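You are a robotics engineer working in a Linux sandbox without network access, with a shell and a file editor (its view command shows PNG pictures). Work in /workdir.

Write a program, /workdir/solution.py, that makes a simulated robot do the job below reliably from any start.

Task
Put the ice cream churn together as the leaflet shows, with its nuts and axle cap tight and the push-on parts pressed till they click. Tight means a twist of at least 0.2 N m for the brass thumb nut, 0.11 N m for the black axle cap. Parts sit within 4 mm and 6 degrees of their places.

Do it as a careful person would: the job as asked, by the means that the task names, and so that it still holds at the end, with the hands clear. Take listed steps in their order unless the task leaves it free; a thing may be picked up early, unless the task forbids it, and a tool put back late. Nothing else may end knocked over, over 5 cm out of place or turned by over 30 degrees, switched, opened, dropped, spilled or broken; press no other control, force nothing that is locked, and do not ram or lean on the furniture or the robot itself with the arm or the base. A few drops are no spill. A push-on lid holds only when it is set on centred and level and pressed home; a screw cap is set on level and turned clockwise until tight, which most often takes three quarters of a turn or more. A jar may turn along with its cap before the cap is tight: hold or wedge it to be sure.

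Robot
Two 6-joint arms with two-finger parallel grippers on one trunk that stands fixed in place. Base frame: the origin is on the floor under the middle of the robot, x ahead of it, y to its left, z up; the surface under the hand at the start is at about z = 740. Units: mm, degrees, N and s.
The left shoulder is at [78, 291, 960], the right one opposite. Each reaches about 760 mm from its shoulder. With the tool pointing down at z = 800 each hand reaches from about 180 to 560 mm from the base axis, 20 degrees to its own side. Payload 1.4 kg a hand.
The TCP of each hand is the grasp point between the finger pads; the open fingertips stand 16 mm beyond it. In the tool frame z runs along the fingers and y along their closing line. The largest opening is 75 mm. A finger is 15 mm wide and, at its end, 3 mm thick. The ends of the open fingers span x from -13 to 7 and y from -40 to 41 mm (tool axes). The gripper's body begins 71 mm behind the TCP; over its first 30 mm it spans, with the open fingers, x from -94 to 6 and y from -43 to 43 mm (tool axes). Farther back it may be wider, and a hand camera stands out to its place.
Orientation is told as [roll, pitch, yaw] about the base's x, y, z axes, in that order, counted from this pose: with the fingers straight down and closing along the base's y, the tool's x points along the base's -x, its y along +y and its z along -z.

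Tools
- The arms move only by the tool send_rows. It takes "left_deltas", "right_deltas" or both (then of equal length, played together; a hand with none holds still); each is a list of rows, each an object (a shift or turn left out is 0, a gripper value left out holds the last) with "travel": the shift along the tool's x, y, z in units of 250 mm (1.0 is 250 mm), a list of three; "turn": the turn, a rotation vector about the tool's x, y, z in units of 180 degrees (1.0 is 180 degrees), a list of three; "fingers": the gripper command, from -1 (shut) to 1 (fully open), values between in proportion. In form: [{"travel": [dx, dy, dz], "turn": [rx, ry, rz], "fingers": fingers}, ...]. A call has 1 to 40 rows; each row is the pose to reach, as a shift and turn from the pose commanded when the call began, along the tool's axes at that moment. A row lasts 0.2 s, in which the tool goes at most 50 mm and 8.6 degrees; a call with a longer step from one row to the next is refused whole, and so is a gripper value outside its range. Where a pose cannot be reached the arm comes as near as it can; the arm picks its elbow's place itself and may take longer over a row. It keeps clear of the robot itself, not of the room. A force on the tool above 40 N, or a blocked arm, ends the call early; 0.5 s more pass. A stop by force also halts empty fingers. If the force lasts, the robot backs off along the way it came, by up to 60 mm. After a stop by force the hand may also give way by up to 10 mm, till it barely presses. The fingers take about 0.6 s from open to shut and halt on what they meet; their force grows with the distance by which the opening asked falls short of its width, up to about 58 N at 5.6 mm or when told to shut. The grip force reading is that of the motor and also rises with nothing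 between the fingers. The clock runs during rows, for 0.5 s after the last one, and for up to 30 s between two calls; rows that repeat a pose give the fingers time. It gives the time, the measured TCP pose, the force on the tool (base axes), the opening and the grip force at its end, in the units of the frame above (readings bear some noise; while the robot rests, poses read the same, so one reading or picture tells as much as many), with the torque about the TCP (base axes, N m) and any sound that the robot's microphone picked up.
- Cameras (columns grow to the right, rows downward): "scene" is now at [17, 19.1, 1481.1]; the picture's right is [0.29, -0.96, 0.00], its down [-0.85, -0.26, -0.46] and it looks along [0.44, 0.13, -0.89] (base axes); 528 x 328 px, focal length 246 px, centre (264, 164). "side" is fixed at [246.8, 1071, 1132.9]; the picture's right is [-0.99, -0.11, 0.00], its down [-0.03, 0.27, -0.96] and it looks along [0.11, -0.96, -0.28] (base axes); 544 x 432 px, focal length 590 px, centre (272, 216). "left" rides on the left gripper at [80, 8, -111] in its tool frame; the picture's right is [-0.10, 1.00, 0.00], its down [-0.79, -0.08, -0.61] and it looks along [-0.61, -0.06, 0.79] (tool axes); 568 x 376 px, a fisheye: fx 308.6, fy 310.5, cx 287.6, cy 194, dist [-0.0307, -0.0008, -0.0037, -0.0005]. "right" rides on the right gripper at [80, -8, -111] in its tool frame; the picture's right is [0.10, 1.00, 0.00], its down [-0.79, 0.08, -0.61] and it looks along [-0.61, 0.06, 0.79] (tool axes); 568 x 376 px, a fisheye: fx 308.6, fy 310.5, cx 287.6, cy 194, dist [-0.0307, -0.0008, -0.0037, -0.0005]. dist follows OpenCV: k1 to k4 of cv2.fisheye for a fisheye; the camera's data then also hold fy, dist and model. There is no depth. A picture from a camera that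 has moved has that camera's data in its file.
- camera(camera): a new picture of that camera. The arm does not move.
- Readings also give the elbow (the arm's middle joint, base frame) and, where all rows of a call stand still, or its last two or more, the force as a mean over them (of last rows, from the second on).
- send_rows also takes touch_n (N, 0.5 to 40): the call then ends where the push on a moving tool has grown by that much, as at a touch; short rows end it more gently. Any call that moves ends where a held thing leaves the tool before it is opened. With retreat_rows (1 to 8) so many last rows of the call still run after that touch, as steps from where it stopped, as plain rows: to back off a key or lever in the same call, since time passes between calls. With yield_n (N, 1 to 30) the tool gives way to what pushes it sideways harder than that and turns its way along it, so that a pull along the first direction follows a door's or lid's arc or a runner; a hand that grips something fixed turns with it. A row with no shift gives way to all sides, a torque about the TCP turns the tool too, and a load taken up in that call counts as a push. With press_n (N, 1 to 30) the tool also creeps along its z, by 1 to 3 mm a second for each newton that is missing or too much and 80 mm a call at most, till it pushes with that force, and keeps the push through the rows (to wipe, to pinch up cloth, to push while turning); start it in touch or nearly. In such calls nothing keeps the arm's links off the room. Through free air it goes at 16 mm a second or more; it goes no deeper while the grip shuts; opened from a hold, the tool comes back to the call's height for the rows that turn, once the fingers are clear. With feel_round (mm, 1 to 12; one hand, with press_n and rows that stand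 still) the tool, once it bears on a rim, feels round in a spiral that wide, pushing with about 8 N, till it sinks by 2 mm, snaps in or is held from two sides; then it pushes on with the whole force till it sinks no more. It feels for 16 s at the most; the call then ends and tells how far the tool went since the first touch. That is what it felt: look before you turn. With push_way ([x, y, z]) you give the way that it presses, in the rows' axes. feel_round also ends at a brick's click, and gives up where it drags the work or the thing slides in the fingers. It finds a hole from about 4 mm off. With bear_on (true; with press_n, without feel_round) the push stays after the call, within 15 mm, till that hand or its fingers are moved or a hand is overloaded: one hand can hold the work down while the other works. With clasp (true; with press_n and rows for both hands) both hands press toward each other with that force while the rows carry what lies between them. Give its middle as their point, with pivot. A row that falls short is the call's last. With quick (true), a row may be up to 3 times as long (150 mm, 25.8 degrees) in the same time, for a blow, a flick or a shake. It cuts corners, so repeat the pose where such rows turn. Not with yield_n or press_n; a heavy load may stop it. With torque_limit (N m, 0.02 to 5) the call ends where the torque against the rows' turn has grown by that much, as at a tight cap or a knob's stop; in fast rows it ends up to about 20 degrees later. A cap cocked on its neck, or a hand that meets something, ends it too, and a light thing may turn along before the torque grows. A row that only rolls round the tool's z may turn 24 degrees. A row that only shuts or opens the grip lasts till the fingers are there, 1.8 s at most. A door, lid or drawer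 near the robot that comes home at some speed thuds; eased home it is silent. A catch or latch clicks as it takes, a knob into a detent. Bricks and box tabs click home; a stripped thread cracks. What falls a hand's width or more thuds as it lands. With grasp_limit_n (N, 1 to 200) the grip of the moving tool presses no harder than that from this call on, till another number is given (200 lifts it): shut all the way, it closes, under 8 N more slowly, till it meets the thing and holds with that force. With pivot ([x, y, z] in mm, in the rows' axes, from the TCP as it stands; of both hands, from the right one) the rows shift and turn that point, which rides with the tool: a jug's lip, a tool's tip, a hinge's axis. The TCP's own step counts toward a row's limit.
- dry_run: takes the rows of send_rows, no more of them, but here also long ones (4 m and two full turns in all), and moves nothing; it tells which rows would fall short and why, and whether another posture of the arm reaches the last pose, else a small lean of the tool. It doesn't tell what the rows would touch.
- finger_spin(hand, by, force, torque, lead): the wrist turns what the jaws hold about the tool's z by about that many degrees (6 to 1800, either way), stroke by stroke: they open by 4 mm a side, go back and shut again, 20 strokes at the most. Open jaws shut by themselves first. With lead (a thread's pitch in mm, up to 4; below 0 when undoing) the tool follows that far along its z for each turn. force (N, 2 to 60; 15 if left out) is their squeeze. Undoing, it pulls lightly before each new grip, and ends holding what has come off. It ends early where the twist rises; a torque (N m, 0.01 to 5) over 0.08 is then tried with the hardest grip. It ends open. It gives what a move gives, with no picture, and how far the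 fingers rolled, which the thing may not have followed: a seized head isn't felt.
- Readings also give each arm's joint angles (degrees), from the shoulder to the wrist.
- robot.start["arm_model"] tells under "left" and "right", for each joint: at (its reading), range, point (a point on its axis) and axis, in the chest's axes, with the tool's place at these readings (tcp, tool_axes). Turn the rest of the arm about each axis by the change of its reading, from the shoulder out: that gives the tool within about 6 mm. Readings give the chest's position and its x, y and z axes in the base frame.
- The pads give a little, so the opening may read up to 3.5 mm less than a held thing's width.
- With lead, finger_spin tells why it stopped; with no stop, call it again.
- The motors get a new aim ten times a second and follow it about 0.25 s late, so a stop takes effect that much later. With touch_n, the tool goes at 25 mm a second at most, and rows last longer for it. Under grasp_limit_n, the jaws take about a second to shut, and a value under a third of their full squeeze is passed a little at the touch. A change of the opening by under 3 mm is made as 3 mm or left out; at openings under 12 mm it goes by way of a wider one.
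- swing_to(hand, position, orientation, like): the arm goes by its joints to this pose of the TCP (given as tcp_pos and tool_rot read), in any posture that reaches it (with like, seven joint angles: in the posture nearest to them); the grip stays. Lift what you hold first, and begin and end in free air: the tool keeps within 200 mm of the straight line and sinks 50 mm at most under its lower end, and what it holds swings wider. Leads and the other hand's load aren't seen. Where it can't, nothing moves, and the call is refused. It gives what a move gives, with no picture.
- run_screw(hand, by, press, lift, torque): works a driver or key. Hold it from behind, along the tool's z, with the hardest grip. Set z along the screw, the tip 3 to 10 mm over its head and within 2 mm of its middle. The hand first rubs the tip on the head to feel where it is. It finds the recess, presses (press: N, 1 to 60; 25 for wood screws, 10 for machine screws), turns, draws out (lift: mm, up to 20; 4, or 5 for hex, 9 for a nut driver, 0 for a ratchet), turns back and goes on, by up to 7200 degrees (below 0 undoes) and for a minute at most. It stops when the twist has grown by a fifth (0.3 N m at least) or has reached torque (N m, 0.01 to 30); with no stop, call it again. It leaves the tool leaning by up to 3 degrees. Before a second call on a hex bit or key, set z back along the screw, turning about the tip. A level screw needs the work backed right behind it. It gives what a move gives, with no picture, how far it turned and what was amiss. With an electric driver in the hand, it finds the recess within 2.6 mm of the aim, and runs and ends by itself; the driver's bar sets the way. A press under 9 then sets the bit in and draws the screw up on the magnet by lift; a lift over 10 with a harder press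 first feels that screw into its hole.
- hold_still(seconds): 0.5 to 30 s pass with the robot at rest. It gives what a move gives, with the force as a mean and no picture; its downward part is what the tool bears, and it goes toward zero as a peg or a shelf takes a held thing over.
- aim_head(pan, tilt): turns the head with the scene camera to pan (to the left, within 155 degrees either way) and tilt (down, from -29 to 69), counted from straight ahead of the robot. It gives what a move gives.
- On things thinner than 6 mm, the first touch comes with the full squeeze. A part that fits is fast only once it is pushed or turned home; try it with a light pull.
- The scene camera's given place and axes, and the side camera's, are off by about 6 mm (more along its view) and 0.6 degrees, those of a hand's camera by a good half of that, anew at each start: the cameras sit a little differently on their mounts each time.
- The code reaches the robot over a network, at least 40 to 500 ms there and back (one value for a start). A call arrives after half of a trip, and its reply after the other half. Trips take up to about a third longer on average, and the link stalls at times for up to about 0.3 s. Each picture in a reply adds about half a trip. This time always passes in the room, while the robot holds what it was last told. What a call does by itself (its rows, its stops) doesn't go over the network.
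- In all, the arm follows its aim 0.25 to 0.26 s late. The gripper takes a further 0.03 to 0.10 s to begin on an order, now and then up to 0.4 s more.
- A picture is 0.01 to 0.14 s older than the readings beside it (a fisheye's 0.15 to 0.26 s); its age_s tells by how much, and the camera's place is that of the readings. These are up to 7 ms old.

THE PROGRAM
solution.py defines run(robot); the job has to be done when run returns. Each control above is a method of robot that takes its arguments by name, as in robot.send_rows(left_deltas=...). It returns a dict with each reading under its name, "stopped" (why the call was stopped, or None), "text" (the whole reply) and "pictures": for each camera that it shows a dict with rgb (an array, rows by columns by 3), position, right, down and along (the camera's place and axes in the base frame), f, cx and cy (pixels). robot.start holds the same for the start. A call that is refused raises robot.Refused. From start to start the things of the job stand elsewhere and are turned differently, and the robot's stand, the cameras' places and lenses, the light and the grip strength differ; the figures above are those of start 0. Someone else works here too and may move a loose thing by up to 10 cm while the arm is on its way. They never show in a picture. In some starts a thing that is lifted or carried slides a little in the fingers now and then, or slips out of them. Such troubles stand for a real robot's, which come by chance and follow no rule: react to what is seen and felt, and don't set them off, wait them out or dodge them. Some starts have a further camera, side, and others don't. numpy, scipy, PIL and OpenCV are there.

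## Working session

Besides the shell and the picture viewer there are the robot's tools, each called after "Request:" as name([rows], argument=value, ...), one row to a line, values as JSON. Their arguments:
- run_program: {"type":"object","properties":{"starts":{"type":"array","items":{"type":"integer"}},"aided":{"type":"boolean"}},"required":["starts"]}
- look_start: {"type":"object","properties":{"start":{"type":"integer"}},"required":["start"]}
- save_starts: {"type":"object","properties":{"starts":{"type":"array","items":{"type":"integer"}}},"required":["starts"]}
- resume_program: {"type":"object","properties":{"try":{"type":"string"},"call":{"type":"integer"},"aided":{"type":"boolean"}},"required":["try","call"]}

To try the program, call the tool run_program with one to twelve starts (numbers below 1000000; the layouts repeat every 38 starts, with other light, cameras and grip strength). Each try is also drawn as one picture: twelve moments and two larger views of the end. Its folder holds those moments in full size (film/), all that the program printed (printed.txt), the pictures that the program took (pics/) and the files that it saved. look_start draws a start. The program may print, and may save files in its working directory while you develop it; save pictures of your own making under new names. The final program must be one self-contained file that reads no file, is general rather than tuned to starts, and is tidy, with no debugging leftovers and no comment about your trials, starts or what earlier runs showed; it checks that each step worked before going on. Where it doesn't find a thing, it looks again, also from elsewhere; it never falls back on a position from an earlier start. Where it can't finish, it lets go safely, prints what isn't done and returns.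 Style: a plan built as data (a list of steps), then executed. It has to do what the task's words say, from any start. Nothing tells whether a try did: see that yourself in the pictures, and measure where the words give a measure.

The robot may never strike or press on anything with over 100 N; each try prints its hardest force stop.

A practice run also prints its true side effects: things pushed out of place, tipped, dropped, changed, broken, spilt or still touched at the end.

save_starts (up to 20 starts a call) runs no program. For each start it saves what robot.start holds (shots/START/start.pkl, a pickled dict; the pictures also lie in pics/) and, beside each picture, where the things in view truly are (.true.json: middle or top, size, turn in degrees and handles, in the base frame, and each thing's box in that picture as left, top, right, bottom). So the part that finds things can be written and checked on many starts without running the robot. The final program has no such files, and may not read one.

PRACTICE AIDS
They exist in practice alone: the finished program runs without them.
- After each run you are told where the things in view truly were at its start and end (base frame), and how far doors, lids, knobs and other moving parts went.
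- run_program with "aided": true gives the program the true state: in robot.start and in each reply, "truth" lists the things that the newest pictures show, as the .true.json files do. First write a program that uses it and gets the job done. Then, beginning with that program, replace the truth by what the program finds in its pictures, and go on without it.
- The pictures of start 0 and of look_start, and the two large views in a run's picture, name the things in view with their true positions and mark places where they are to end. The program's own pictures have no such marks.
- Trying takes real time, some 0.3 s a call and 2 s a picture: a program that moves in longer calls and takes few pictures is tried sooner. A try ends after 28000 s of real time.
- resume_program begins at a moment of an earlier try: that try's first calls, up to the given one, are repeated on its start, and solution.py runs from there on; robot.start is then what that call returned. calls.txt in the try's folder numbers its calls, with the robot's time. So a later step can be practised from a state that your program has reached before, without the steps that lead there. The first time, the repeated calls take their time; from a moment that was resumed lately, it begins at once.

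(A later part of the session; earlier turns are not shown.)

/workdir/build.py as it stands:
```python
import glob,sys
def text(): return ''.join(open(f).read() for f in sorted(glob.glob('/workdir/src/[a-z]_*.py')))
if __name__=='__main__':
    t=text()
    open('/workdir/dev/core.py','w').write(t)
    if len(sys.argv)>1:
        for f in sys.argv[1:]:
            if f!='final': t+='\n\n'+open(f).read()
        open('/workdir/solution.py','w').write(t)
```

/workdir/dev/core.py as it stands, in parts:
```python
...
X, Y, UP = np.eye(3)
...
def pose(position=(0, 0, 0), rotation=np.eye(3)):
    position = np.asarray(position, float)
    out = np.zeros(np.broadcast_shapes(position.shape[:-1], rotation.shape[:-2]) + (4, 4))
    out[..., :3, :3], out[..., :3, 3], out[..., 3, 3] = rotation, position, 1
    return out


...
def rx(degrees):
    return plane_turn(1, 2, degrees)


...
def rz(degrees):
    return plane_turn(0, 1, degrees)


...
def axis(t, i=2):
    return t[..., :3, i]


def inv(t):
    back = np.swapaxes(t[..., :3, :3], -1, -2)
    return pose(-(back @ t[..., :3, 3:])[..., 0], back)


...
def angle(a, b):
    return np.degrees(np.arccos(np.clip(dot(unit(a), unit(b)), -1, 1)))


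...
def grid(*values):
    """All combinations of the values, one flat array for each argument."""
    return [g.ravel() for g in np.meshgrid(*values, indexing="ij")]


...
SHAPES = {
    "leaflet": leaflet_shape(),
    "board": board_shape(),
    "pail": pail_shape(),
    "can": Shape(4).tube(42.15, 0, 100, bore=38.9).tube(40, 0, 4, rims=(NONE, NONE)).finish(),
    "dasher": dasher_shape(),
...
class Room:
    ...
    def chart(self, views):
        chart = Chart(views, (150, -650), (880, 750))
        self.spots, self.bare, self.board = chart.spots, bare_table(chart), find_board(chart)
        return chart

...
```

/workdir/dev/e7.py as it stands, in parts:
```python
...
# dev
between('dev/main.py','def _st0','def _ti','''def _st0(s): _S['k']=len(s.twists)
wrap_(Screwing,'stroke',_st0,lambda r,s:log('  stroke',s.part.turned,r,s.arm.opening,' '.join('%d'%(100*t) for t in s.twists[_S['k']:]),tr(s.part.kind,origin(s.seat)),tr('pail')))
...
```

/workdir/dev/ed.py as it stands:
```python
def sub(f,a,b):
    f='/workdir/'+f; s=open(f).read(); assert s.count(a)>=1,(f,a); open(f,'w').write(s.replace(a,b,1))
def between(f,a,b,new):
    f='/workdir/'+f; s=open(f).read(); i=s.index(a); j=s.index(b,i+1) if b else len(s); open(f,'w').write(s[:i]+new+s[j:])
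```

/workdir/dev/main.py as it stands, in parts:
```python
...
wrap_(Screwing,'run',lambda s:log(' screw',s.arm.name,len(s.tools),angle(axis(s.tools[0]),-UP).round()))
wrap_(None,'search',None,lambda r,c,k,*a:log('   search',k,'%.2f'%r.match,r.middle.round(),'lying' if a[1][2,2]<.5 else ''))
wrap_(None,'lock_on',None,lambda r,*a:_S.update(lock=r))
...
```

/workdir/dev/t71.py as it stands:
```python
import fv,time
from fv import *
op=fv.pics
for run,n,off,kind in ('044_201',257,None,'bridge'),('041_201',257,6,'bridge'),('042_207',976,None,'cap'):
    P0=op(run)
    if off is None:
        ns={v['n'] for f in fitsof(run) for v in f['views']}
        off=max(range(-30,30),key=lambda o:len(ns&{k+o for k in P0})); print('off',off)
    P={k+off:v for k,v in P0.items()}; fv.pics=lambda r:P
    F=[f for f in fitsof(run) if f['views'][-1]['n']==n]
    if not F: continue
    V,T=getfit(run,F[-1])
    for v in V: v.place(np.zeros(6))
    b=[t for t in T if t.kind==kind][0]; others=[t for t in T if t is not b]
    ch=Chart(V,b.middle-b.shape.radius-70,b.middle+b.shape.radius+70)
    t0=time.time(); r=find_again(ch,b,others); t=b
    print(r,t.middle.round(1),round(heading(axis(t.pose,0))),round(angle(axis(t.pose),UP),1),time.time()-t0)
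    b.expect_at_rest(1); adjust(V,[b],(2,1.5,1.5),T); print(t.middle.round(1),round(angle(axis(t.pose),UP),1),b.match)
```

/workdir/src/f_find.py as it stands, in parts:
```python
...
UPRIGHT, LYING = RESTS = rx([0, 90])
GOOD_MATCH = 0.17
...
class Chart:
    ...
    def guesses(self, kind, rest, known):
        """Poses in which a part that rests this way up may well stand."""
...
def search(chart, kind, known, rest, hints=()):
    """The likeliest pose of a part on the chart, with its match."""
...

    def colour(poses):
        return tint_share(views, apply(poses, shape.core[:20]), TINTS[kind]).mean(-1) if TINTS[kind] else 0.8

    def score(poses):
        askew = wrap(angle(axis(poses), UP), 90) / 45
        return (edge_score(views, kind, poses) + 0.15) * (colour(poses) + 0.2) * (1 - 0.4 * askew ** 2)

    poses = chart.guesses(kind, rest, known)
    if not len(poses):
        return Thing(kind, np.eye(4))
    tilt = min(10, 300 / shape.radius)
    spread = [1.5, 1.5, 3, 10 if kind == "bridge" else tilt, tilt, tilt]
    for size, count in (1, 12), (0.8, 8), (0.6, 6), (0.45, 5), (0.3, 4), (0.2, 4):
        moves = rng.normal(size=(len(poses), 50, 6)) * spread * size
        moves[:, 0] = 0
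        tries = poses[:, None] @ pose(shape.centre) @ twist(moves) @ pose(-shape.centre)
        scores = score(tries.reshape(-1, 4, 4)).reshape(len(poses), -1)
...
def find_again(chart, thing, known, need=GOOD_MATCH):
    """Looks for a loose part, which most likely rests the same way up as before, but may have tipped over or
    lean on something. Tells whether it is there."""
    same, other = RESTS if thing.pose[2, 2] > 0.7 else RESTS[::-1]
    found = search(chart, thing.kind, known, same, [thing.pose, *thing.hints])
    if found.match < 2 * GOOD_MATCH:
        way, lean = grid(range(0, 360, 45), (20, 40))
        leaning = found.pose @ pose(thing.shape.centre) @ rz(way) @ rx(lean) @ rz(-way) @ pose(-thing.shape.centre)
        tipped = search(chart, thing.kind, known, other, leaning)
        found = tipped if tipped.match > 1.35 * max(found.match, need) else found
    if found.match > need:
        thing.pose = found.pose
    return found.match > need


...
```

```bash
cd /workdir && grep -n "search(" src/*.py; cat src/i_survey.py src/h_room.py
```

```text
src/f_find.py:201:def search(chart, kind, known, rest, hints=()):
src/f_find.py:238:    found = search(chart, thing.kind, known, same, [thing.pose, *thing.hints])
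src/f_find.py:242:        tipped = search(chart, thing.kind, known, other, leaning)
src/i_survey.py:37:        room.things.append(search(chart, kind, room.things, LYING if kind == "grip" else UPRIGHT))


# ---------------------------------------------------------------- taking stock

# Joint angles from which the hands' cameras see the whole table, each spot from several sides.
SURVEY = {
    "left": [(-33, 30, 81, 79, 53, 92), (13, 10, 96, 72, 59, 109), (20, 48, 27, 85, 90, 100),
             (35, 12, 76, 73, 99, 97), (37, -1, 109, 64, 112, 82), (60, 16, 98, 72, 130, -109),
             (47, 19, 79, 70, 122, -105), (22, 49, 27, 85, 110, -100), (0, 17, 83, 81, 128, -96),
             (-25, -6, 119, 30, 99, -107), (-29, -11, 105, 59, 88, -76), (-22, 8, 80, 84, 90, 0),
             (-5, 5, 88, 78, 83, -10)],
    "right": [(-28, 30, 81, 79, 56, 92), (-10, 5, 90, 75, 80, 70), (13, 10, 96, 72, 59, 109),
              (12, 48, 27, 85, 90, 100), (35, 12, 76, 73, 99, 97), (37, -1, 109, 64, 112, 82),
              (35, 10, 78, 84, 90, 0), (60, 16, 98, 72, 130, -109), (47, 19, 79, 70, 122, -105),
              (38, 49, 27, 85, 105, -100), (40, -6, 119, 45, 99, -107), (25, -11, 105, 69, 88, -56),
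              (8, 8, 82, 82, 83, 10)],
}
STOCK = ["pail", "bridge", "large gear", "crank", "nut", "nut", "small gear", "grip", "lid", "can", "dasher",
         "cap", "cover"]


def survey(room):
    """Looks over the table with both hands, calibrates them and finds every part."""
    views = []
    for arm in room.arms:
        arm.move(Arm.PARKED)
    for arm in room.arms:
        for q in SURVEY[arm.name]:
            arm.move(q, rest=3)
            views.append(arm.look())
        arm.move(Arm.PARKED)
        calibrate_mount(arm, [view for view in views if view.arm is arm])
    calibrate_by_details(room.arms, views)
    room.things = [find_leaflet(Chart(views, (420, -550), (1000, 750)))]
    chart = room.chart(views)
    for kind in STOCK:
        room.things.append(search(chart, kind, room.things, LYING if kind == "grip" else UPRIGHT))
    parts = room.things[1:]
    parts[0].expect(level(parts[0].pose, TABLE), (8, 8, 0.3, 0.1, 0.1, 30))
    adjust(views, parts, (3, 2, 2), parts, room.arms)
    for part in parts[1:]:
        part.expect_at_rest(0.5)
    adjust(views, parts, (2, 1.5, 1.5), parts, room.arms)
    if doubtful := [part for part in parts if part.match < GOOD_MATCH]:
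        survey_again(room, doubtful)


def survey_again(room, things):
    """Looks over the whole table again, from new places, for parts that may have been moved.
    Returns those that were seen."""
    views = []
    for arm in room.arms:
        room.make_way(arm)
        for q in SURVEY[arm.name] + room.rng.uniform(-2, 2, (len(SURVEY[arm.name]), 6)):
            if room.gap_at(arm, q) > 20:
                room.go(arm, q, rest=3)
                views.append(arm.look())
    chart = room.chart(views)
    return [thing for i, thing in enumerate(things)
            if find_again(chart, thing, room.others(*things[i:]), 0.6 * GOOD_MATCH)]


# ---------------------------------------------------------------- keeping clear, and looking

class Room:
    """The arms and everything known to stand around them.

    For each of the `spots` on the table, `bare` tells how far the bare table reaches around it. `board` is
    the pose of the blue board, and `workplace` is where the pail was last found to stand well.
    """

    def __init__(self, robot):
        self.arms = []
        self.arms += [Arm(robot, name, self.arms) for name in SIDES]
        self.things, self.rng = [], np.random.default_rng(0)
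        self.spots = self.bare = self.board = None
        self.workplace = np.zeros(3)

    @property
    def churn(self):
        return [thing for thing in self.things if thing.mounted]

    @property
    def busy_arm(self):
        return max(self.arms, key=lambda arm: norm(arm.q - Arm.PARKED))

    def mounted(self, kind):
        return next(thing for thing in self.churn if thing.kind == kind)

    def shift_churn(self, shift):
        for thing in self.churn:
            thing.pose = shift @ thing.pose

    def others(self, *things):
        return [other for other in self.things if other not in things and not other.holder]

    def chart(self, views):
        chart = Chart(views, (150, -650), (880, 750))
        self.spots, self.bare, self.board = chart.spots, bare_table(chart), find_board(chart)
        return chart

    def bare_around(self, points):
        return sample(self.bare, (points[..., :2] - self.spots[0, 0, :2]) / Chart.CELL)

    def board_around(self, points):
        """How far the blue board reaches around each point; negative beside it."""
        return ([120, 150] - abs(apply(inv(self.board), points)[..., :2])).min(-1)

    def clearance(self, arm, tools, opening=None, spare=(), load=True):
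        """Least gap between the arm, with what it holds, and the things not spared. The gap of the
        upper parts counts less, since they are less surely placed."""
        frames = links(arm.side, np.nan_to_num(joints_for(arm.side, tools)))
        balls = hand_balls(arm.opening if opening is None else opening)
        if arm.held and load:
            hull = arm.held.shape.hull
            hull = apply(arm.held.pose, hull[::len(hull) // 70 + 1])
            balls = np.r_[balls, np.c_[hull, np.zeros(len(hull))]]
        forearm = np.linspace(origin(frames[2]), origin(frames[3]), 6, axis=-2)
        points = np.concatenate([apply(tools, balls[:, :3]), forearm], -2)
        radii = np.r_[balls[:, 3] + 4 * (balls[:, 2] < -50), [50] * 6]
        body = [norm(np.maximum(points[..., ::2] - [155, 880], 0)) - 18, norm(points[..., :2]) - 45,
                norm(points[..., :2] - arm.base * [1, -1]) - 70, norm(points - [*arm.base, 960]) - 65,
                points[..., 1] - WALL]
        gaps = np.min(body, 0) - radii
        gaps = np.minimum(gaps, points[..., 2] - np.where((radii < 3) & ("table" in spare), TABLE, BOARD + radii))
        for thing in self.things:
            if thing not in spare and not thing.holder:
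                near = norm(points - thing.middle) < thing.shape.radius + radii + 25
                if near.any():
                    to_thing = thing.distance(points[near]) - np.broadcast_to(radii, near.shape)[near]
                    gaps[near] = np.minimum(gaps[near], to_thing)
        return gaps.min(-1)

    def gap_at(self, arm, q):
        return self.clearance(arm, arm.calibration.tool(q))

    def passable(self, arm, a, b, gaps):
        """Whether the way between two postures keeps clear; near its ends their own gaps will do."""
        length = norm((b - a) * [8, 8, 6, 4, 3, 2])
        gone = np.linspace(0, length, int(length / 12) + 3)
        need = [np.interp(far, (0, 50, 160), (min(gap - 0.5, 6), np.clip(gap - 0.5, 2, 8), 15))
                for gap, far in zip(gaps, (gone, gone[::-1]))]
        return (self.gap_at(arm, np.linspace(a, b, len(gone))) >= np.minimum(*need)).all()

    def route(self, arm, goal):
        if joint_margin(goal) < -3:
            raise Trouble("a pose is out of reach")
        ends = np.array([arm.q, goal])
        gaps = self.gap_at(arm, ends)
        if self.passable(arm, *ends, gaps):
            return [goal]
        for size in (3, 6, 10, 15, 22, 30):
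            stops = []
            for end, gap in zip(ends, gaps):
                near = end + size * self.rng.normal([0, -1, 0, 0, 0, 0], [0.5, 0.5, 0.8, 1, 0.3, 0.3], (16, 6))
                tool = links(arm.side, end)[-1]
                near = np.r_[joints_for(arm.side, np.array([at(z=5 * size) @ tool, tool @ at(z=-5 * size)])), near]
                near = near[joint_margin(near) > 1]
                near = near[self.gap_at(arm, near) > 20][:5]
                stops.append([q for q in near if self.passable(arm, end, q, (gap, 20))])
            for a, b in sorted(itertools.product(*stops), key=lambda pair: norm(pair[0] - pair[1])):
                if self.passable(arm, a, b, (20, 20)):
                    return [a, b, goal]
        raise Trouble("no clear way was found")

    def go(self, arm, goal, rest=1):
        """Moves to a posture along a clear way."""
        way, arm.drift = self.route(arm, goal), np.eye(4)
        arm.move(way, 0.7 if arm.held else 1, rest)

    def make_way(self, arm=None):
        """Parks all arms but this one."""
        for other in self.arms:
            if other is not arm and norm(other.q - Arm.PARKED) > 5:
                self.go(other, Arm.PARKED)

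    def rise(self, arm):
        """Lifts the hand straight up, till it is clear or can go no higher."""
        tools = at(z=np.arange(10, 150, 10)) @ arm.tool
        way = arm.joints(tools)
        if count := (np.minimum.accumulate(joint_margin(way)) > 0).sum():
            arm.lead(way[:1 + np.minimum(self.clearance(arm, tools[:count]), 25).argmax()], 0.2)

    def viewpoints(self, arm, marks, distance, count, like):
        """Clear postures, not far from `like`, that show the marks from different sides."""
        n, middle, mount = 3000, marks.mean(0), arm.calibration.mount
        out = heading(middle - [60, 300 * arm.side, 0])
        lean = rz(out) @ ry(-self.rng.uniform(-10, 45, n)) @ rx(self.rng.normal(0, 12, n))
        facing = lean @ rz(self.rng.uniform(-115, 115, n)) @ ry(180) @ pose(rotation=mount[:3, :3])
        ray = unit(np.c_[self.rng.normal(0, 0.15, n), self.rng.uniform(-0.45, 0.05, n), np.ones(n)])
        cameras = pose(middle) @ facing @ pose(-ray * distance * self.rng.uniform(0.9, 1.35, (n, 1)))
        q = arm.calibration.rough_joints(cameras @ inv(mount))
        ways = unit(origin(cameras) - middle)
        keep = np.flatnonzero((joint_margin(q) > 3) & (ways[:, 2] > 0.4))[:400]
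        keep = keep[self.gap_at(arm, q[keep]) > 20]
        if not len(keep):
            raise Trouble("there is no place to look from")
        q, cameras, ways = q[keep], cameras[keep], ways[keep]
        p = apply(inv(cameras), marks).reshape(-1, 3)
        lens = View(arm, arm.lens)
        seen = sample(lens.clear, lens.project(p)) > 0
        for thing in self.things:
            if thing.holder is arm:
                seen &= ~thing.shape.hides(apply(inv(thing.pose) @ mount, p), origin(inv(thing.pose) @ mount))
            elif not thing.holder and thing.kind != "cover":
                eyes = np.repeat(origin(inv(thing.pose) @ cameras), len(marks), 0)
                seen &= ~thing.shape.hides(np.tile(apply(inv(thing.pose), marks), (len(q), 1)), eyes)
        merit = 3 * seen.reshape(len(q), -1).mean(1) - norm(q - like) / 120 - norm(origin(cameras) - middle) / distance
        chosen = []
        for _ in range(count):
            chosen.append(merit.argmax())
            merit = merit - 1.2 * np.exp(-(angle(ways, ways[chosen[-1]]) / 28) ** 2)
        return q[chosen[::-1]]

    def look_at(self, arm, marks, distance, count, like):
        views = []
        for q in self.viewpoints(arm, marks, distance, count, like):
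            self.go(arm, q, rest=3)
            views.append(arm.look())
        return views
```

```bash
cd /workdir/dev && cat > e104.py <<'E'
from ed import *
sub('src/f_find.py','''def search(chart, kind, known, rest, hints=()):
    """The likeliest pose of a part on the chart, with its match."""
    shape, views, rng = SHAPES[kind], chart.views, np.random.default_rng(1)
''','''def search(views, kind, known, poses, hints=()):
    """The likeliest pose of a part, with its match: near one of the rough poses, or right at one of the hints."""
    shape, rng = SHAPES[kind], np.random.default_rng(1)
''')
sub('src/f_find.py','''    poses = chart.guesses(kind, rest, known)
    if not len(poses):''','''    if not len(poses):''')
between('src/f_find.py','''    same, other = RESTS if''','''    if found.match > need:''','''    kind, centre = thing.kind, pose(thing.shape.centre)
    same, other = RESTS if thing.pose[2, 2] > 0.7 else RESTS[::-1]
    found = search(chart.views, kind, known, chart.guesses(kind, same, known), [thing.pose, *thing.hints])
    if found.match < 2 * GOOD_MATCH:
        way, lean = grid(range(0, 360, 45), (20, 40))
        leaning = found.pose @ centre @ rz(way) @ rx(lean) @ rz(-way) @ inv(centre)
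        tipped = max((search(chart.views, kind, known, poses) for poses in (leaning, chart.guesses(kind, other, known))),
                     key=lambda fit: fit.match)
        found = tipped if tipped.match > 1.35 * max(found.match, need) else found
''')
sub('src/i_survey.py','''        room.things.append(search(chart, kind, room.things, LYING if kind == "grip" else UPRIGHT))''',
'''        guesses = chart.guesses(kind, LYING if kind == "grip" else UPRIGHT, room.things)
        room.things.append(search(views, kind, room.things, guesses))''')
sub('dev/main.py',''','lying' if a[1][2,2]<.5 else \'\'))''',''',round(angle(axis(r.pose),UP))))''')
E
python3 e104.py; cd ..; sed -n '/^def find_again/,/^def find_churn/p' src/f_find.py; awk 'length>120{print FILENAME":"FNR}' src/*.py; python3 build.py; cd dev; python3 t71.py
```

```text
def find_again(chart, thing, known, need=GOOD_MATCH):
    """Looks for a loose part, which most likely rests the same way up as before, but may have tipped over or
    lean on something. Tells whether it is there."""
    kind, centre = thing.kind, pose(thing.shape.centre)
    same, other = RESTS if thing.pose[2, 2] > 0.7 else RESTS[::-1]
    found = search(chart.views, kind, known, chart.guesses(kind, same, known), [thing.pose, *thing.hints])
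    if found.match < 2 * GOOD_MATCH:
        way, lean = grid(range(0, 360, 45), (20, 40))
        leaning = found.pose @ centre @ rz(way) @ rx(lean) @ rz(-way) @ inv(centre)
        tipped = max((search(chart.views, kind, known, poses) for poses in (leaning, chart.guesses(kind, other, known))),
                     key=lambda fit: fit.match)
        found = tipped if tipped.match > 1.35 * max(found.match, need) else found
    if found.match > need:
        thing.pose = found.pose
    return found.match > need


def find_churn(chart, churn):
src/f_find.py:242
off 6
True [ 332.30  364.50  778.60] 99 20.3 1.046464204788208
[ 332.20  364.60  778.50] 20.5 0.5944495085312715
True [ 331.30  364.80  778.30] 100 21.6 0.9067492485046387
[ 331.40  364.80  778.00] 21.7 0.5585599710667296
off -10
True [ 418.90   42.70  923.20] -143 14.0 0.7326228618621826
[ 418.80   42.60  923.30] 14.4 0.2903789480700859
```

```bash
cd /workdir/dev && cat > e105.py <<'E'
from ed import *
between('src/f_find.py','''        tipped = max((search(''','''    if found.match > need:''','''        tipped = max(search(chart.views, kind, known, chart.guesses(kind, other, known)),
                     search(chart.views, kind, known, leaning, leaning), key=lambda fit: fit.match)
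        found = tipped if tipped.match > 1.35 * max(found.match, need) else found
''')
E
python3 e105.py; cd ..; awk 'length>120{print FILENAME":"FNR}' src/*.py; python3 build.py; cd dev; python3 t71.py; cd ..; python3 build.py dev/hooks.py dev/main.py
```

```text
off 6
True [ 332.30  364.50  778.60] 99 20.3 1.5255053043365479
[ 332.20  364.60  778.50] 20.5 0.5944495085312715
True [ 331.30  364.80  778.30] 100 21.6 1.5121433734893799
[ 331.40  364.80  778.00] 21.7 0.5585599710667296
off -10
True [ 419.00   42.10  923.30] -146 41.6 1.3457202911376953
[ 418.90   42.10  923.30] 42.3 0.4620505838066504
```

Request:
run_program(starts=[120,121,122,123,124,125,126,127,128,129,130,131], aided=true)

```text
start 120: the program ran to its end; ended at 2266 s after 1059 calls; force stops 0; side effects: none; picture: runs/045_start120/film.png
truly, at the start (base frame, mm): wooden churn pail middle [397.0, 111.0, 815.0], turned 31.0 degrees; cream can middle [487.0, 473.0, 799.0], turned 98.0 degrees; white dasher middle [467.0, 353.0, 817.0], turned 8.0 degrees; can lid middle [369.0, 408.0, 759.0], turned -95.0 degrees; green gear bridge middle [220.0, 482.0, 774.0], turned -80.0 degrees; large yellow gear middle [309.0, -181.0, 762.0], turned -86.0 degrees; brass thumb nut middle [448.0, -339.0, 755.0], turned 156.0 degrees; brass thumb nut middle [211.0, -263.0, 755.0], turned -141.0 degrees; small orange gear middle [243.0, -319.0, 753.0], turned -86.0 degrees; clear gear cover middle [319.0, -280.0, 757.0], turned -86.0 degrees; green crank middle [397.0, -156.0, 760.0], turned -99.0 degrees; black axle cap middle [398.0, -303.0, 756.0], turned -86.0 degrees; red crank grip middle [538.0, -99.0, 751.0], turned 22.0 degrees; blue gear board middle [339.0, -247.0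, 745.0], turned -86.0 degrees; grey can board middle [377.0, 408.0, 747.0], turned -95.0 degrees
truly, at the end (base frame, mm): wooden churn pail middle [353.0, 106.0, 815.0], turned 65.0 degrees; cream can middle [352.0, 107.0, 800.0], turned 13.0 degrees; white dasher middle [351.0, 108.0, 823.0], turned -25.0 degrees; can lid middle [352.0, 108.0, 855.0], turned 13.0 degrees; green gear bridge middle [352.0, 108.0, 895.0], turned 65.0 degrees; large yellow gear middle [368.0, 140.0, 896.0], turned -52.0 degrees; brass thumb nut middle [391.0, 188.0, 885.0], turned 134.0 degrees; brass thumb nut middle [314.0, 25.0, 885.0], turned -37.0 degrees; small orange gear middle [351.0, 108.0, 887.0], turned 144.0 degrees; clear gear cover middle [362.0, 127.0, 888.0], turned 65.0 degrees; green crank middle [394.0, 128.0, 910.0], turned 65.0 degrees; black axle cap middle [368.0, 140.0, 919.0], turned 35.0 degrees; red crank grip middle [423.0, 115.0, 927.0], turned -99.0 degrees; grey can board middle [377.0, 408.0, 747.0], turned -95.0 degrees; blue gear board middle [339.0, -247.0, 745.0], turned -86.0 degrees
The churn is put together.

start 121: the program ran to its end; ended at 1805 s after 973 calls; force stops 0; side effects: none; picture: runs/045_start121/film.png
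truly, at the start (base frame, mm): wooden churn pail middle [370.0, 183.0, 815.0], turned -79.0 degrees; cream can middle [535.0, 554.0, 798.0], turned -108.0 degrees; white dasher middle [507.0, 427.0, 817.0], turned 140.0 degrees; can lid middle [423.0, 527.0, 759.0], turned -108.0 degrees; green gear bridge middle [325.0, 597.0, 780.0], turned 73.0 degrees; large yellow gear middle [372.0, -86.0, 762.0], turned -95.0 degrees; brass thumb nut middle [236.0, 0.0, 747.0], turned -5.0 degrees; brass thumb nut middle [303.0, -40.0, 755.0], turned -140.0 degrees; small orange gear middle [283.0, -245.0, 753.0], turned -147.0 degrees; clear gear cover middle [366.0, -185.0, 757.0], turned -95.0 degrees; green crank middle [450.0, -114.0, 760.0], turned -5.0 degrees; black axle cap middle [441.0, -220.0, 756.0], turned -95.0 degrees; red crank grip middle [526.0, -122.0, 761.0], turned 174.0 degrees; blue gear board middle [391.0, -156.0, 745.0], turned -95.0 degrees; grey can board middle [431.0, 525.0, 747.0], turned -108.0 degrees
truly, at the end (base frame, mm): wooden churn pail middle [309.0, 123.0, 815.0], turned -114.0 degrees; cream can middle [308.0, 123.0, 800.0], turned -121.0 degrees; white dasher middle [308.0, 123.0, 823.0], turned 80.0 degrees; can lid middle [308.0, 123.0, 855.0], turned 125.0 degrees; green gear bridge middle [309.0, 123.0, 895.0], turned 65.0 degrees; large yellow gear middle [324.0, 156.0, 896.0], turned -85.0 degrees; brass thumb nut middle [346.0, 205.0, 885.0], turned 121.0 degrees; brass thumb nut middle [272.0, 41.0, 885.0], turned 130.0 degrees; small orange gear middle [308.0, 123.0, 887.0], turned 80.0 degrees; clear gear cover middle [318.0, 143.0, 888.0], turned 65.0 degrees; green crank middle [350.0, 144.0, 910.0], turned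 65.0 degrees; black axle cap middle [324.0, 156.0, 919.0], turned 19.0 degrees; red crank grip middle [379.0, 130.0, 927.0], turned 75.0 degrees; grey can board middle [431.0, 525.0, 747.0], turned -108.0 degrees; blue gear board middle [391.0, -156.0, 745.0], turned -95.0 degrees
The churn is put together.

start 122: the program ran to its end; ended at 2444 s after 1091 calls; force stops 0; side effects: none; picture: runs/045_start122/film.png
truly, at the start (base frame, mm): wooden churn pail middle [494.0, 108.0, 815.0], turned 178.0 degrees; cream can middle [724.0, 468.0, 790.0], turned -33.0 degrees; white dasher middle [577.0, 276.0, 810.0], turned -96.0 degrees; can lid middle [472.0, 422.0, 759.0], turned -81.0 degrees; green gear bridge middle [381.0, 408.0, 780.0], turned -81.0 degrees; large yellow gear middle [443.0, -121.0, 762.0], turned -49.0 degrees; brass thumb nut middle [376.0, -146.0, 755.0], turned -81.0 degrees; brass thumb nut middle [386.0, -210.0, 755.0], turned -81.0 degrees; small orange gear middle [365.0, -281.0, 753.0], turned 134.0 degrees; clear gear cover middle [469.0, -233.0, 757.0], turned -81.0 degrees; green crank middle [532.0, -144.0, 760.0], turned 9.0 degrees; black axle cap middle [550.0, -249.0, 756.0], turned -81.0 degrees; red crank grip middle [691.0, -113.0, 751.0], turned -9.0 degrees; blue gear board middle [486.0, -198.0, 745.0], turned -81.0 degrees; grey can board middle [480.0, 424.0, 747.0], turned -81.0 degrees
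truly, at the end (base frame, mm): wooden churn pail middle [385.0, 112.0, 815.0], turned -134.0 degrees; cream can middle [384.0, 113.0, 800.0], turned -7.0 degrees; white dasher middle [384.0, 112.0, 823.0], turned -119.0 degrees; can lid middle [384.0, 112.0, 855.0], turned -88.0 degrees; green gear bridge middle [383.0, 112.0, 895.0], turned -134.0 degrees; large yellow gear middle [358.0, 86.0, 896.0], turned 118.0 degrees; brass thumb nut middle [448.0, 177.0, 885.0], turned 167.0 degrees; brass thumb nut middle [322.0, 48.0, 885.0], turned 121.0 degrees; small orange gear middle [384.0, 112.0, 887.0], turned 19.0 degrees; clear gear cover middle [368.0, 96.0, 888.0], turned -134.0 degrees; green crank middle [338.0, 107.0, 910.0], turned -135.0 degrees; black axle cap middle [358.0, 86.0, 919.0], turned -25.0 degrees; red crank grip middle [315.0, 130.0, 927.0], turned -125.0 degrees; grey can board middle [480.0, 424.0, 747.0], turned -81.0 degrees
can: the left arm was stopped: stopped in row 4 (left hand): the held thing left the tool; the commanded pose is now the measured one
The churn is put together.

start 123: the program ran to its end; ended at 2407 s after 1043 calls; force stops 0; side effects: none; picture: runs/045_start123/film.png
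truly, at the start (base frame, mm): wooden churn pail middle [540.0, 97.0, 815.0], turned -66.0 degrees; cream can middle [600.0, 459.0, 798.0], turned -99.0 degrees; white dasher middle [581.0, 341.0, 817.0], turned -99.0 degrees; can lid middle [494.0, 415.0, 759.0], turned -99.0 degrees; green gear bridge middle [365.0, 479.0, 777.0], turned -116.0 degrees; large yellow gear middle [449.0, -169.0, 762.0], turned -88.0 degrees; brass thumb nut middle [353.0, -136.0, 755.0], turned -10.0 degrees; brass thumb nut middle [348.0, -307.0, 755.0], turned -61.0 degrees; small orange gear middle [394.0, -181.0, 753.0], turned -83.0 degrees; clear gear cover middle [454.0, -268.0, 757.0], turned -88.0 degrees; green crank middle [529.0, -188.0, 760.0], turned 2.0 degrees; black axle cap middle [516.0, -295.0, 756.0], turned -12.0 degrees; red crank grip middle [594.0, -282.0, 760.0], turned 126.0 degrees; grey can board middle [501.0, 414.0, 747.0], turned -99.0 degrees; blue gear board middle [476.0, -236.0, 745.0], turned -88.0 degrees
truly, at the end (base frame, mm): wooden churn pail middle [361.0, 29.0, 815.0], turned -66.0 degrees; cream can middle [360.0, 30.0, 800.0], turned -125.0 degrees; white dasher middle [359.0, 29.0, 823.0], turned -141.0 degrees; can lid middle [359.0, 29.0, 855.0], turned 164.0 degrees; green gear bridge middle [360.0, 30.0, 895.0], turned 114.0 degrees; large yellow gear middle [345.0, 63.0, 896.0], turned -101.0 degrees; brass thumb nut middle [324.0, 112.0, 885.0], turned -170.0 degrees; brass thumb nut middle [397.0, -53.0, 885.0], turned -134.0 degrees; small orange gear middle [359.0, 29.0, 887.0], turned 73.0 degrees; clear gear cover middle [351.0, 50.0, 888.0], turned 114.0 degrees; green crank middle [372.0, 73.0, 910.0], turned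 110.0 degrees; black axle cap middle [345.0, 63.0, 919.0], turned 57.0 degrees; red crank grip middle [402.0, 84.0, 927.0], turned -95.0 degrees; grey can board middle [501.0, 414.0, 747.0], turned -99.0 degrees; blue gear board middle [476.0, -236.0, 745.0], turned -88.0 degrees
The churn is put together.

start 124: the program ran to its end; ended at 2395 s after 1189 calls; force stops 0; side effects: none; picture: runs/045_start124/film.png
truly, at the start (base frame, mm): wooden churn pail middle [484.0, 45.0, 815.0], turned -40.0 degrees; cream can middle [485.0, 445.0, 798.0], turned -90.0 degrees; white dasher middle [584.0, 442.0, 809.0], turned 92.0 degrees; can lid middle [329.0, 394.0, 759.0], turned 31.0 degrees; green gear bridge middle [264.0, 72.0, 765.0], turned 123.0 degrees; large yellow gear middle [386.0, -132.0, 762.0], turned 9.0 degrees; brass thumb nut middle [250.0, -94.0, 750.0], turned 99.0 degrees; brass thumb nut middle [295.0, -220.0, 755.0], turned -90.0 degrees; small orange gear middle [282.0, -318.0, 753.0], turned 19.0 degrees; clear gear cover middle [373.0, -256.0, 757.0], turned -90.0 degrees; green crank middle [450.0, -178.0, 760.0], turned 0.0 degrees; black axle cap middle [449.0, -262.0, 756.0], turned -45.0 degrees; red crank grip middle [584.0, -177.0, 752.0], turned -89.0 degrees; blue gear board middle [395.0, -225.0, 745.0], turned -90.0 degrees; grey can board middle [395.0, 385.0, 747.0], turned -90.0 degrees
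truly, at the end (base frame, mm): wooden churn pail middle [455.0, 39.0, 815.0], turned 17.0 degrees; cream can middle [455.0, 39.0, 800.0], turned -129.0 degrees; white dasher middle [456.0, 39.0, 823.0], turned 32.0 degrees; can lid middle [456.0, 39.0, 855.0], turned 170.0 degrees; green gear bridge middle [454.0, 39.0, 895.0], turned -163.0 degrees; large yellow gear middle [419.0, 29.0, 896.0], turned -2.0 degrees; brass thumb nut middle [542.0, 64.0, 885.0], turned -92.0 degrees; brass thumb nut middle [369.0, 13.0, 885.0], turned 144.0 degrees; small orange gear middle [456.0, 39.0, 887.0], turned 8.0 degrees; clear gear cover middle [433.0, 33.0, 888.0], turned -163.0 degrees; green crank middle [438.0, -141.0, 761.0], turned -1.0 degrees; black axle cap middle [449.0, -262.0, 756.0], turned -45.0 degrees; red crank grip middle [584.0, -177.0, 752.0], turned -89.0 degrees; grey can board middle [395.0, 385.0, 747.0], turned -90.0 degrees; blue gear board middle [395.0, -225.0, 745.0], turned -90.0 degrees
can: the left arm was stopped: stopped in row 10 (left hand): the held thing left the tool; the commanded pose is now the measured one
nut: the right arm was stopped: stopped in row 7 (right hand): the held thing left the tool; the commanded pose is now the measured one
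crank: the right arm was stopped: stopped in row 13 (right hand): the held thing left the tool; the commanded pose is now the measured one
crank: no hand can take the crank to its place
crank: no hand can take the crank to its place
crank: no hand can take the crank to its place
crank: no hand can take the crank to its place
crank: no hand can take the crank to its place
Stopped: the crank could not be fitted. Not done: crank, cap, grip.

start 125: the program ran to its end; ended at 1839 s after 988 calls; force stops 0; side effects: none; picture: runs/045_start125/film.png
truly, at the start (base frame, mm): wooden churn pail middle [409.0, 38.0, 815.0], turned 31.0 degrees; cream can middle [545.0, 472.0, 798.0], turned -80.0 degrees; white dasher middle [530.0, 227.0, 809.0], turned -87.0 degrees; can lid middle [459.0, 396.0, 759.0], turned -80.0 degrees; green gear bridge middle [346.0, 366.0, 780.0], turned 100.0 degrees; large yellow gear middle [398.0, -158.0, 762.0], turned -89.0 degrees; brass thumb nut middle [471.0, -329.0, 755.0], turned -20.0 degrees; brass thumb nut middle [291.0, -213.0, 755.0], turned 90.0 degrees; small orange gear middle [344.0, -322.0, 753.0], turned -111.0 degrees; clear gear cover middle [402.0, -257.0, 757.0], turned -89.0 degrees; green crank middle [478.0, -179.0, 760.0], turned 1.0 degrees; black axle cap middle [332.0, -265.0, 756.0], turned -163.0 degrees; red crank grip middle [613.0, -56.0, 751.0], turned 12.0 degrees; blue gear board middle [424.0, -226.0, 745.0], turned -89.0 degrees
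truly, at the end (base frame, mm): wooden churn pail middle [409.0, 38.0, 815.0], turned 30.0 degrees; cream can middle [410.0, 38.0, 800.0], turned -98.0 degrees; white dasher middle [410.0, 39.0, 823.0], turned -121.0 degrees; can lid middle [409.0, 38.0, 855.0], turned -156.0 degrees; green gear bridge middle [408.0, 38.0, 895.0], turned -151.0 degrees; large yellow gear middle [377.0, 21.0, 896.0], turned -107.0 degrees; brass thumb nut middle [487.0, 83.0, 885.0], turned 68.0 degrees; brass thumb nut middle [331.0, -6.0, 885.0], turned -133.0 degrees; small orange gear middle [410.0, 39.0, 887.0], turned -117.0 degrees; clear gear cover middle [389.0, 27.0, 888.0], turned -151.0 degrees; green crank middle [362.0, 46.0, 910.0], turned -149.0 degrees; black axle cap middle [377.0, 21.0, 919.0], turned 73.0 degrees; red crank grip middle [345.0, 73.0, 927.0], turned 106.0 degrees; grey can board middle [467.0, 398.0, 747.0], turned -80.0 degrees; blue gear board middle [424.0, -226.0, 745.0], turned -89.0 degrees
The churn is put together.

start 126: the program ran to its end; ended at 2050 s after 955 calls; force stops 0; side effects: none; picture: runs/045_start126/film.png
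truly, at the start (base frame, mm): wooden churn pail middle [526.0, 42.0, 815.0], turned -49.0 degrees; cream can middle [515.0, 391.0, 798.0], turned -88.0 degrees; white dasher middle [656.0, 286.0, 809.0], turned -105.0 degrees; can lid middle [419.0, 328.0, 759.0], turned -88.0 degrees; green gear bridge middle [327.0, 325.0, 780.0], turned -88.0 degrees; large yellow gear middle [366.0, -202.0, 762.0], turned 169.0 degrees; brass thumb nut middle [285.0, -254.0, 750.0], turned 159.0 degrees; brass thumb nut middle [401.0, -350.0, 755.0], turned -138.0 degrees; small orange gear middle [358.0, -299.0, 753.0], turned 165.0 degrees; clear gear cover middle [498.0, -360.0, 757.0], turned -179.0 degrees; green crank middle [500.0, -228.0, 760.0], turned 0.0 degrees; black axle cap middle [573.0, -372.0, 756.0], turned -13.0 degrees; red crank grip middle [648.0, -167.0, 751.0], turned 103.0 degrees; grey can board middle [427.0, 328.0, 747.0], turned -88.0 degrees; blue gear board middle [445.0, -275.0, 745.0], turned -90.0 degrees
truly, at the end (base frame, mm): wooden churn pail middle [374.0, 4.0, 815.0], turned -51.0 degrees; cream can middle [374.0, 5.0, 800.0], turned -126.0 degrees; white dasher middle [373.0, 5.0, 823.0], turned -156.0 degrees; can lid middle [373.0, 5.0, 855.0], turned -149.0 degrees; green gear bridge middle [374.0, 6.0, 895.0], turned -51.0 degrees; large yellow gear middle [397.0, -22.0, 896.0], turned 112.0 degrees; brass thumb nut middle [431.0, -65.0, 885.0], turned 89.0 degrees; brass thumb nut middle [317.0, 74.0, 885.0], turned 81.0 degrees; small orange gear middle [373.0, 5.0, 887.0], turned -23.0 degrees; clear gear cover middle [388.0, -11.0, 888.0], turned -51.0 degrees; green crank middle [375.0, -41.0, 910.0], turned -50.0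 degrees; black axle cap middle [397.0, -22.0, 919.0], turned 63.0 degrees; red crank grip middle [350.0, -61.0, 927.0], turned 177.0 degrees; grey can board middle [427.0, 328.0, 747.0], turned -88.0 degrees; blue gear board middle [445.0, -275.0, 745.0], turned -90.0 degrees
The churn is put together.

start 127: the program ran to its end; ended at 1921 s after 969 calls; force stops 0; side effects: none; picture: runs/045_start127/film.png
truly, at the start (base frame, mm): wooden churn pail middle [497.0, 196.0, 815.0], turned 142.0 degrees; cream can middle [551.0, 578.0, 798.0], turned -84.0 degrees; white dasher middle [564.0, 459.0, 817.0], turned -84.0 degrees; can lid middle [460.0, 508.0, 759.0], turned -84.0 degrees; green gear bridge middle [317.0, 535.0, 776.0], turned 70.0 degrees; large yellow gear middle [424.0, -49.0, 762.0], turned -93.0 degrees; brass thumb nut middle [285.0, -100.0, 750.0], turned -45.0 degrees; brass thumb nut middle [346.0, -108.0, 755.0], turned -93.0 degrees; small orange gear middle [342.0, -31.0, 753.0], turned -48.0 degrees; clear gear cover middle [422.0, -148.0, 757.0], turned -93.0 degrees; green crank middle [503.0, -51.0, 760.0], turned 30.0 degrees; black axle cap middle [494.0, -193.0, 756.0], turned 50.0 degrees; red crank grip middle [543.0, -216.0, 760.0], turned 105.0 degrees; blue gear board middle [446.0, -118.0, 745.0], turned -93.0 degrees
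truly, at the end (base frame, mm): wooden churn pail middle [324.0, 97.0, 815.0], turned 80.0 degrees; cream can middle [323.0, 97.0, 800.0], turned 160.0 degrees; white dasher middle [322.0, 96.0, 823.0], turned -132.0 degrees; can lid middle [321.0, 97.0, 855.0], turned 25.0 degrees; green gear bridge middle [323.0, 96.0, 895.0], turned -101.0 degrees; large yellow gear middle [317.0, 61.0, 896.0], turned 122.0 degrees; brass thumb nut middle [307.0, 9.0, 885.0], turned 117.0 degrees; brass thumb nut middle [340.0, 186.0, 885.0], turned -69.0 degrees; small orange gear middle [322.0, 96.0, 887.0], turned -35.0 degrees; clear gear cover middle [319.0, 75.0, 888.0], turned -101.0 degrees; green crank middle [288.0, 66.0, 910.0], turned -100.0 degrees; black axle cap middle [316.0, 61.0, 919.0], turned -105.0 degrees; red crank grip middle [256.0, 71.0, 927.0], turned -33.0 degrees; grey can board middle [468.0, 508.0, 747.0], turned -84.0 degrees
The churn is put together.

start 128: the program ran to its end; ended at 1701 s after 946 calls; force stops 0; side effects: none; picture: runs/045_start128/film.png
truly, at the start (base frame, mm): wooden churn pail middle [410.0, 243.0, 815.0], turned 21.0 degrees; cream can middle [567.0, 559.0, 798.0], turned -111.0 degrees; white dasher middle [533.0, 428.0, 817.0], turned 111.0 degrees; can lid middle [455.0, 538.0, 759.0], turned -111.0 degrees; green gear bridge middle [369.0, 570.0, 780.0], turned -111.0 degrees; large yellow gear middle [415.0, -36.0, 762.0], turned -77.0 degrees; brass thumb nut middle [341.0, -3.0, 755.0], turned 29.0 degrees; brass thumb nut middle [327.0, -130.0, 755.0], turned -116.0 degrees; small orange gear middle [483.0, -192.0, 753.0], turned -145.0 degrees; clear gear cover middle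 [408.0, -131.0, 757.0], turned -83.0 degrees; green crank middle [475.0, -44.0, 760.0], turned 7.0 degrees; black axle cap middle [473.0, -117.0, 756.0], turned -92.0 degrees; red crank grip middle [628.0, -4.0, 752.0], turned 23.0 degrees; blue gear board middle [426.0, -97.0, 745.0], turned -83.0 degrees; grey can board middle [462.0, 535.0, 747.0], turned -111.0 degrees
truly, at the end (base frame, mm): wooden churn pail middle [332.0, 181.0, 815.0], turned 57.0 degrees; cream can middle [332.0, 182.0, 800.0], turned 129.0 degrees; white dasher middle [331.0, 183.0, 823.0], turned -31.0 degrees; can lid middle [331.0, 182.0, 855.0], turned -163.0 degrees; green gear bridge middle [332.0, 182.0, 895.0], turned -123.0 degrees; large yellow gear middle [312.0, 152.0, 896.0], turned -81.0 degrees; brass thumb nut middle [381.0, 257.0, 885.0], turned -135.0 degrees; brass thumb nut middle [283.0, 106.0, 885.0], turned -44.0 degrees; small orange gear middle [331.0, 183.0, 887.0], turned -149.0 degrees; clear gear cover middle [320.0, 164.0, 888.0], turned -123.0 degrees; green crank middle [288.0, 168.0, 910.0], turned -123.0 degrees; black axle cap middle [312.0, 152.0, 919.0], turned 161.0 degrees; red crank grip middle [261.0, 186.0, 927.0], turned -107.0 degrees; grey can board middle [462.0, 535.0, 747.0], turned -111.0 degrees
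The churn is put together.

start 129: the program ran to its end; ended at 2250 s after 1128 calls; force stops 0; side effects: none; picture: runs/045_start129/film.png
truly, at the start (base frame, mm): wooden churn pail middle [568.0, 202.0, 815.0], turned 123.0 degrees; cream can middle [727.0, 524.0, 795.0], turned 120.0 degrees; white dasher middle [606.0, 413.0, 817.0], turned -97.0 degrees; can lid middle [487.0, 410.0, 759.0], turned -178.0 degrees; green gear bridge middle [379.0, 374.0, 775.0], turned 82.0 degrees; large yellow gear middle [471.0, -69.0, 762.0], turned -98.0 degrees; brass thumb nut middle [361.0, -134.0, 755.0], turned 155.0 degrees; brass thumb nut middle [367.0, -185.0, 755.0], turned 74.0 degrees; small orange gear middle [545.0, -188.0, 753.0], turned 130.0 degrees; clear gear cover middle [460.0, -168.0, 757.0], turned -98.0 degrees; green crank middle [547.0, -102.0, 760.0], turned -8.0 degrees; black axle cap middle [574.0, -249.0, 756.0], turned 56.0 degrees; red crank grip middle [702.0, -130.0, 751.0], turned -28.0 degrees; blue gear board middle [487.0, -140.0, 745.0], turned -98.0 degrees
truly, at the end (base frame, mm): wooden churn pail middle [388.0, 83.0, 815.0], turned 61.0 degrees; cream can middle [386.0, 83.0, 800.0], turned 103.0 degrees; white dasher middle [386.0, 83.0, 823.0], turned 134.0 degrees; can lid middle [386.0, 84.0, 855.0], turned 123.0 degrees; green gear bridge middle [388.0, 83.0, 895.0], turned 60.0 degrees; large yellow gear middle [406.0, 114.0, 896.0], turned 133.0 degrees; brass thumb nut middle [343.0, 5.0, 885.0], turned -45.0 degrees; brass thumb nut middle [432.0, 162.0, 885.0], turned -58.0 degrees; small orange gear middle [386.0, 83.0, 887.0], turned 30.0 degrees; clear gear cover middle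 [399.0, 102.0, 888.0], turned 60.0 degrees; green crank middle [432.0, 101.0, 910.0], turned 63.0 degrees; black axle cap middle [406.0, 114.0, 919.0], turned 151.0 degrees; red crank grip middle [460.0, 86.0, 927.0], turned -87.0 degrees; grey can board middle [524.0, 484.0, 747.0], turned -97.0 degrees
The churn is put together.

start 130: the program ran to its end; ended at 1931 s after 979 calls; force stops 0; side effects: none; picture: runs/045_start130/film.png
truly, at the start (base frame, mm): wooden churn pail middle [515.0, 54.0, 815.0], turned 175.0 degrees; cream can middle [607.0, 399.0, 798.0], turned -100.0 degrees; white dasher middle [587.0, 281.0, 817.0], turned -100.0 degrees; can lid middle [500.0, 357.0, 759.0], turned -100.0 degrees; green gear bridge middle [410.0, 372.0, 780.0], turned -100.0 degrees; large yellow gear middle [462.0, -216.0, 762.0], turned -84.0 degrees; brass thumb nut middle [379.0, -256.0, 755.0], turned 150.0 degrees; brass thumb nut middle [514.0, -387.0, 755.0], turned -167.0 degrees; small orange gear middle [401.0, -356.0, 753.0], turned -84.0 degrees; clear gear cover middle [475.0, -315.0, 757.0], turned -84.0 degrees; green crank middle [540.0, -207.0, 760.0], turned 147.0 degrees; black axle cap middle [543.0, -280.0, 756.0], turned -142.0 degrees; red crank grip middle [592.0, -337.0, 760.0], turned 28.0 degrees; grey can board middle [508.0, 355.0, 747.0], turned -100.0 degrees; blue gear board middle [494.0, -281.0, 745.0], turned -84.0 degrees
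truly, at the end (base frame, mm): wooden churn pail middle [409.0, 25.0, 815.0], turned -173.0 degrees; cream can middle [409.0, 26.0, 800.0], turned -178.0 degrees; white dasher middle [409.0, 26.0, 823.0], turned -129.0 degrees; can lid middle [409.0, 27.0, 855.0], turned -105.0 degrees; green gear bridge middle [410.0, 25.0, 895.0], turned -173.0 degrees; large yellow gear middle [374.0, 20.0, 896.0], turned -70.0 degrees; brass thumb nut middle [498.0, 36.0, 885.0], turned 139.0 degrees; brass thumb nut middle [320.0, 14.0, 885.0], turned -110.0 degrees; small orange gear middle [409.0, 26.0, 887.0], turned 121.0 degrees; clear gear cover middle [388.0, 22.0, 888.0], turned -173.0 degrees; green crank middle [371.0, 49.0, 910.0], turned -173.0 degrees; black axle cap middle [374.0, 20.0, 919.0], turned -80.0 degrees; red crank grip middle [367.0, 81.0, 927.0], turned -175.0 degrees; grey can board middle [508.0, 355.0, 747.0], turned -100.0 degrees; blue gear board middle [494.0, -281.0, 745.0], turned -84.0 degrees
The churn is put together.

start 131: the program ran to its end; ended at 1953 s after 1090 calls; force stops 0; side effects: none; picture: runs/045_start131/film.png
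truly, at the start (base frame, mm): wooden churn pail middle [500.0, 61.0, 815.0], turned -142.0 degrees; cream can middle [619.0, 439.0, 798.0], turned -91.0 degrees; white dasher middle [618.0, 319.0, 817.0], turned -91.0 degrees; can lid middle [520.0, 381.0, 759.0], turned -91.0 degrees; green gear bridge middle [394.0, 455.0, 778.0], turned -111.0 degrees; large yellow gear middle [452.0, -150.0, 762.0], turned -91.0 degrees; brass thumb nut middle [385.0, -154.0, 755.0], turned 180.0 degrees; brass thumb nut middle [368.0, -254.0, 755.0], turned 154.0 degrees; small orange gear middle [378.0, -300.0, 753.0], turned -150.0 degrees; clear gear cover middle [454.0, -249.0, 757.0], turned -91.0 degrees; green crank middle [532.0, -173.0, 760.0], turned -1.0 degrees; black axle cap middle [510.0, -302.0, 756.0], turned 92.0 degrees; red crank grip middle [594.0, -301.0, 760.0], turned -36.0 degrees; blue gear board middle [476.0, -218.0, 745.0], turned -91.0 degrees; grey can board middle [528.0, 380.0, 747.0], turned -91.0 degrees
truly, at the end (base frame, mm): wooden churn pail middle [383.0, 26.0, 815.0], turned -144.0 degrees; cream can middle [383.0, 27.0, 800.0], turned -129.0 degrees; white dasher middle [382.0, 26.0, 823.0], turned -129.0 degrees; can lid middle [381.0, 27.0, 855.0], turned -150.0 degrees; green gear bridge middle [383.0, 26.0, 895.0], turned 35.0 degrees; large yellow gear middle [412.0, 46.0, 896.0], turned -94.0 degrees; brass thumb nut middle [456.0, 79.0, 885.0], turned 60.0 degrees; brass thumb nut middle [310.0, -26.0, 885.0], turned -107.0 degrees; small orange gear middle [382.0, 26.0, 887.0], turned 76.0 degrees; clear gear cover middle [401.0, 38.0, 888.0], turned 35.0 degrees; green crank middle [428.0, 22.0, 910.0], turned 34.0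 degrees; black axle cap middle [412.0, 46.0, 919.0], turned -72.0 degrees; red crank grip middle [446.0, -4.0, 927.0], turned -80.0 degrees; grey can board middle [528.0, 380.0, 747.0], turned -91.0 degrees; blue gear board middle [476.0, -218.0, 745.0], turned -91.0 degrees
can: the can has moved
The churn is put together.
```

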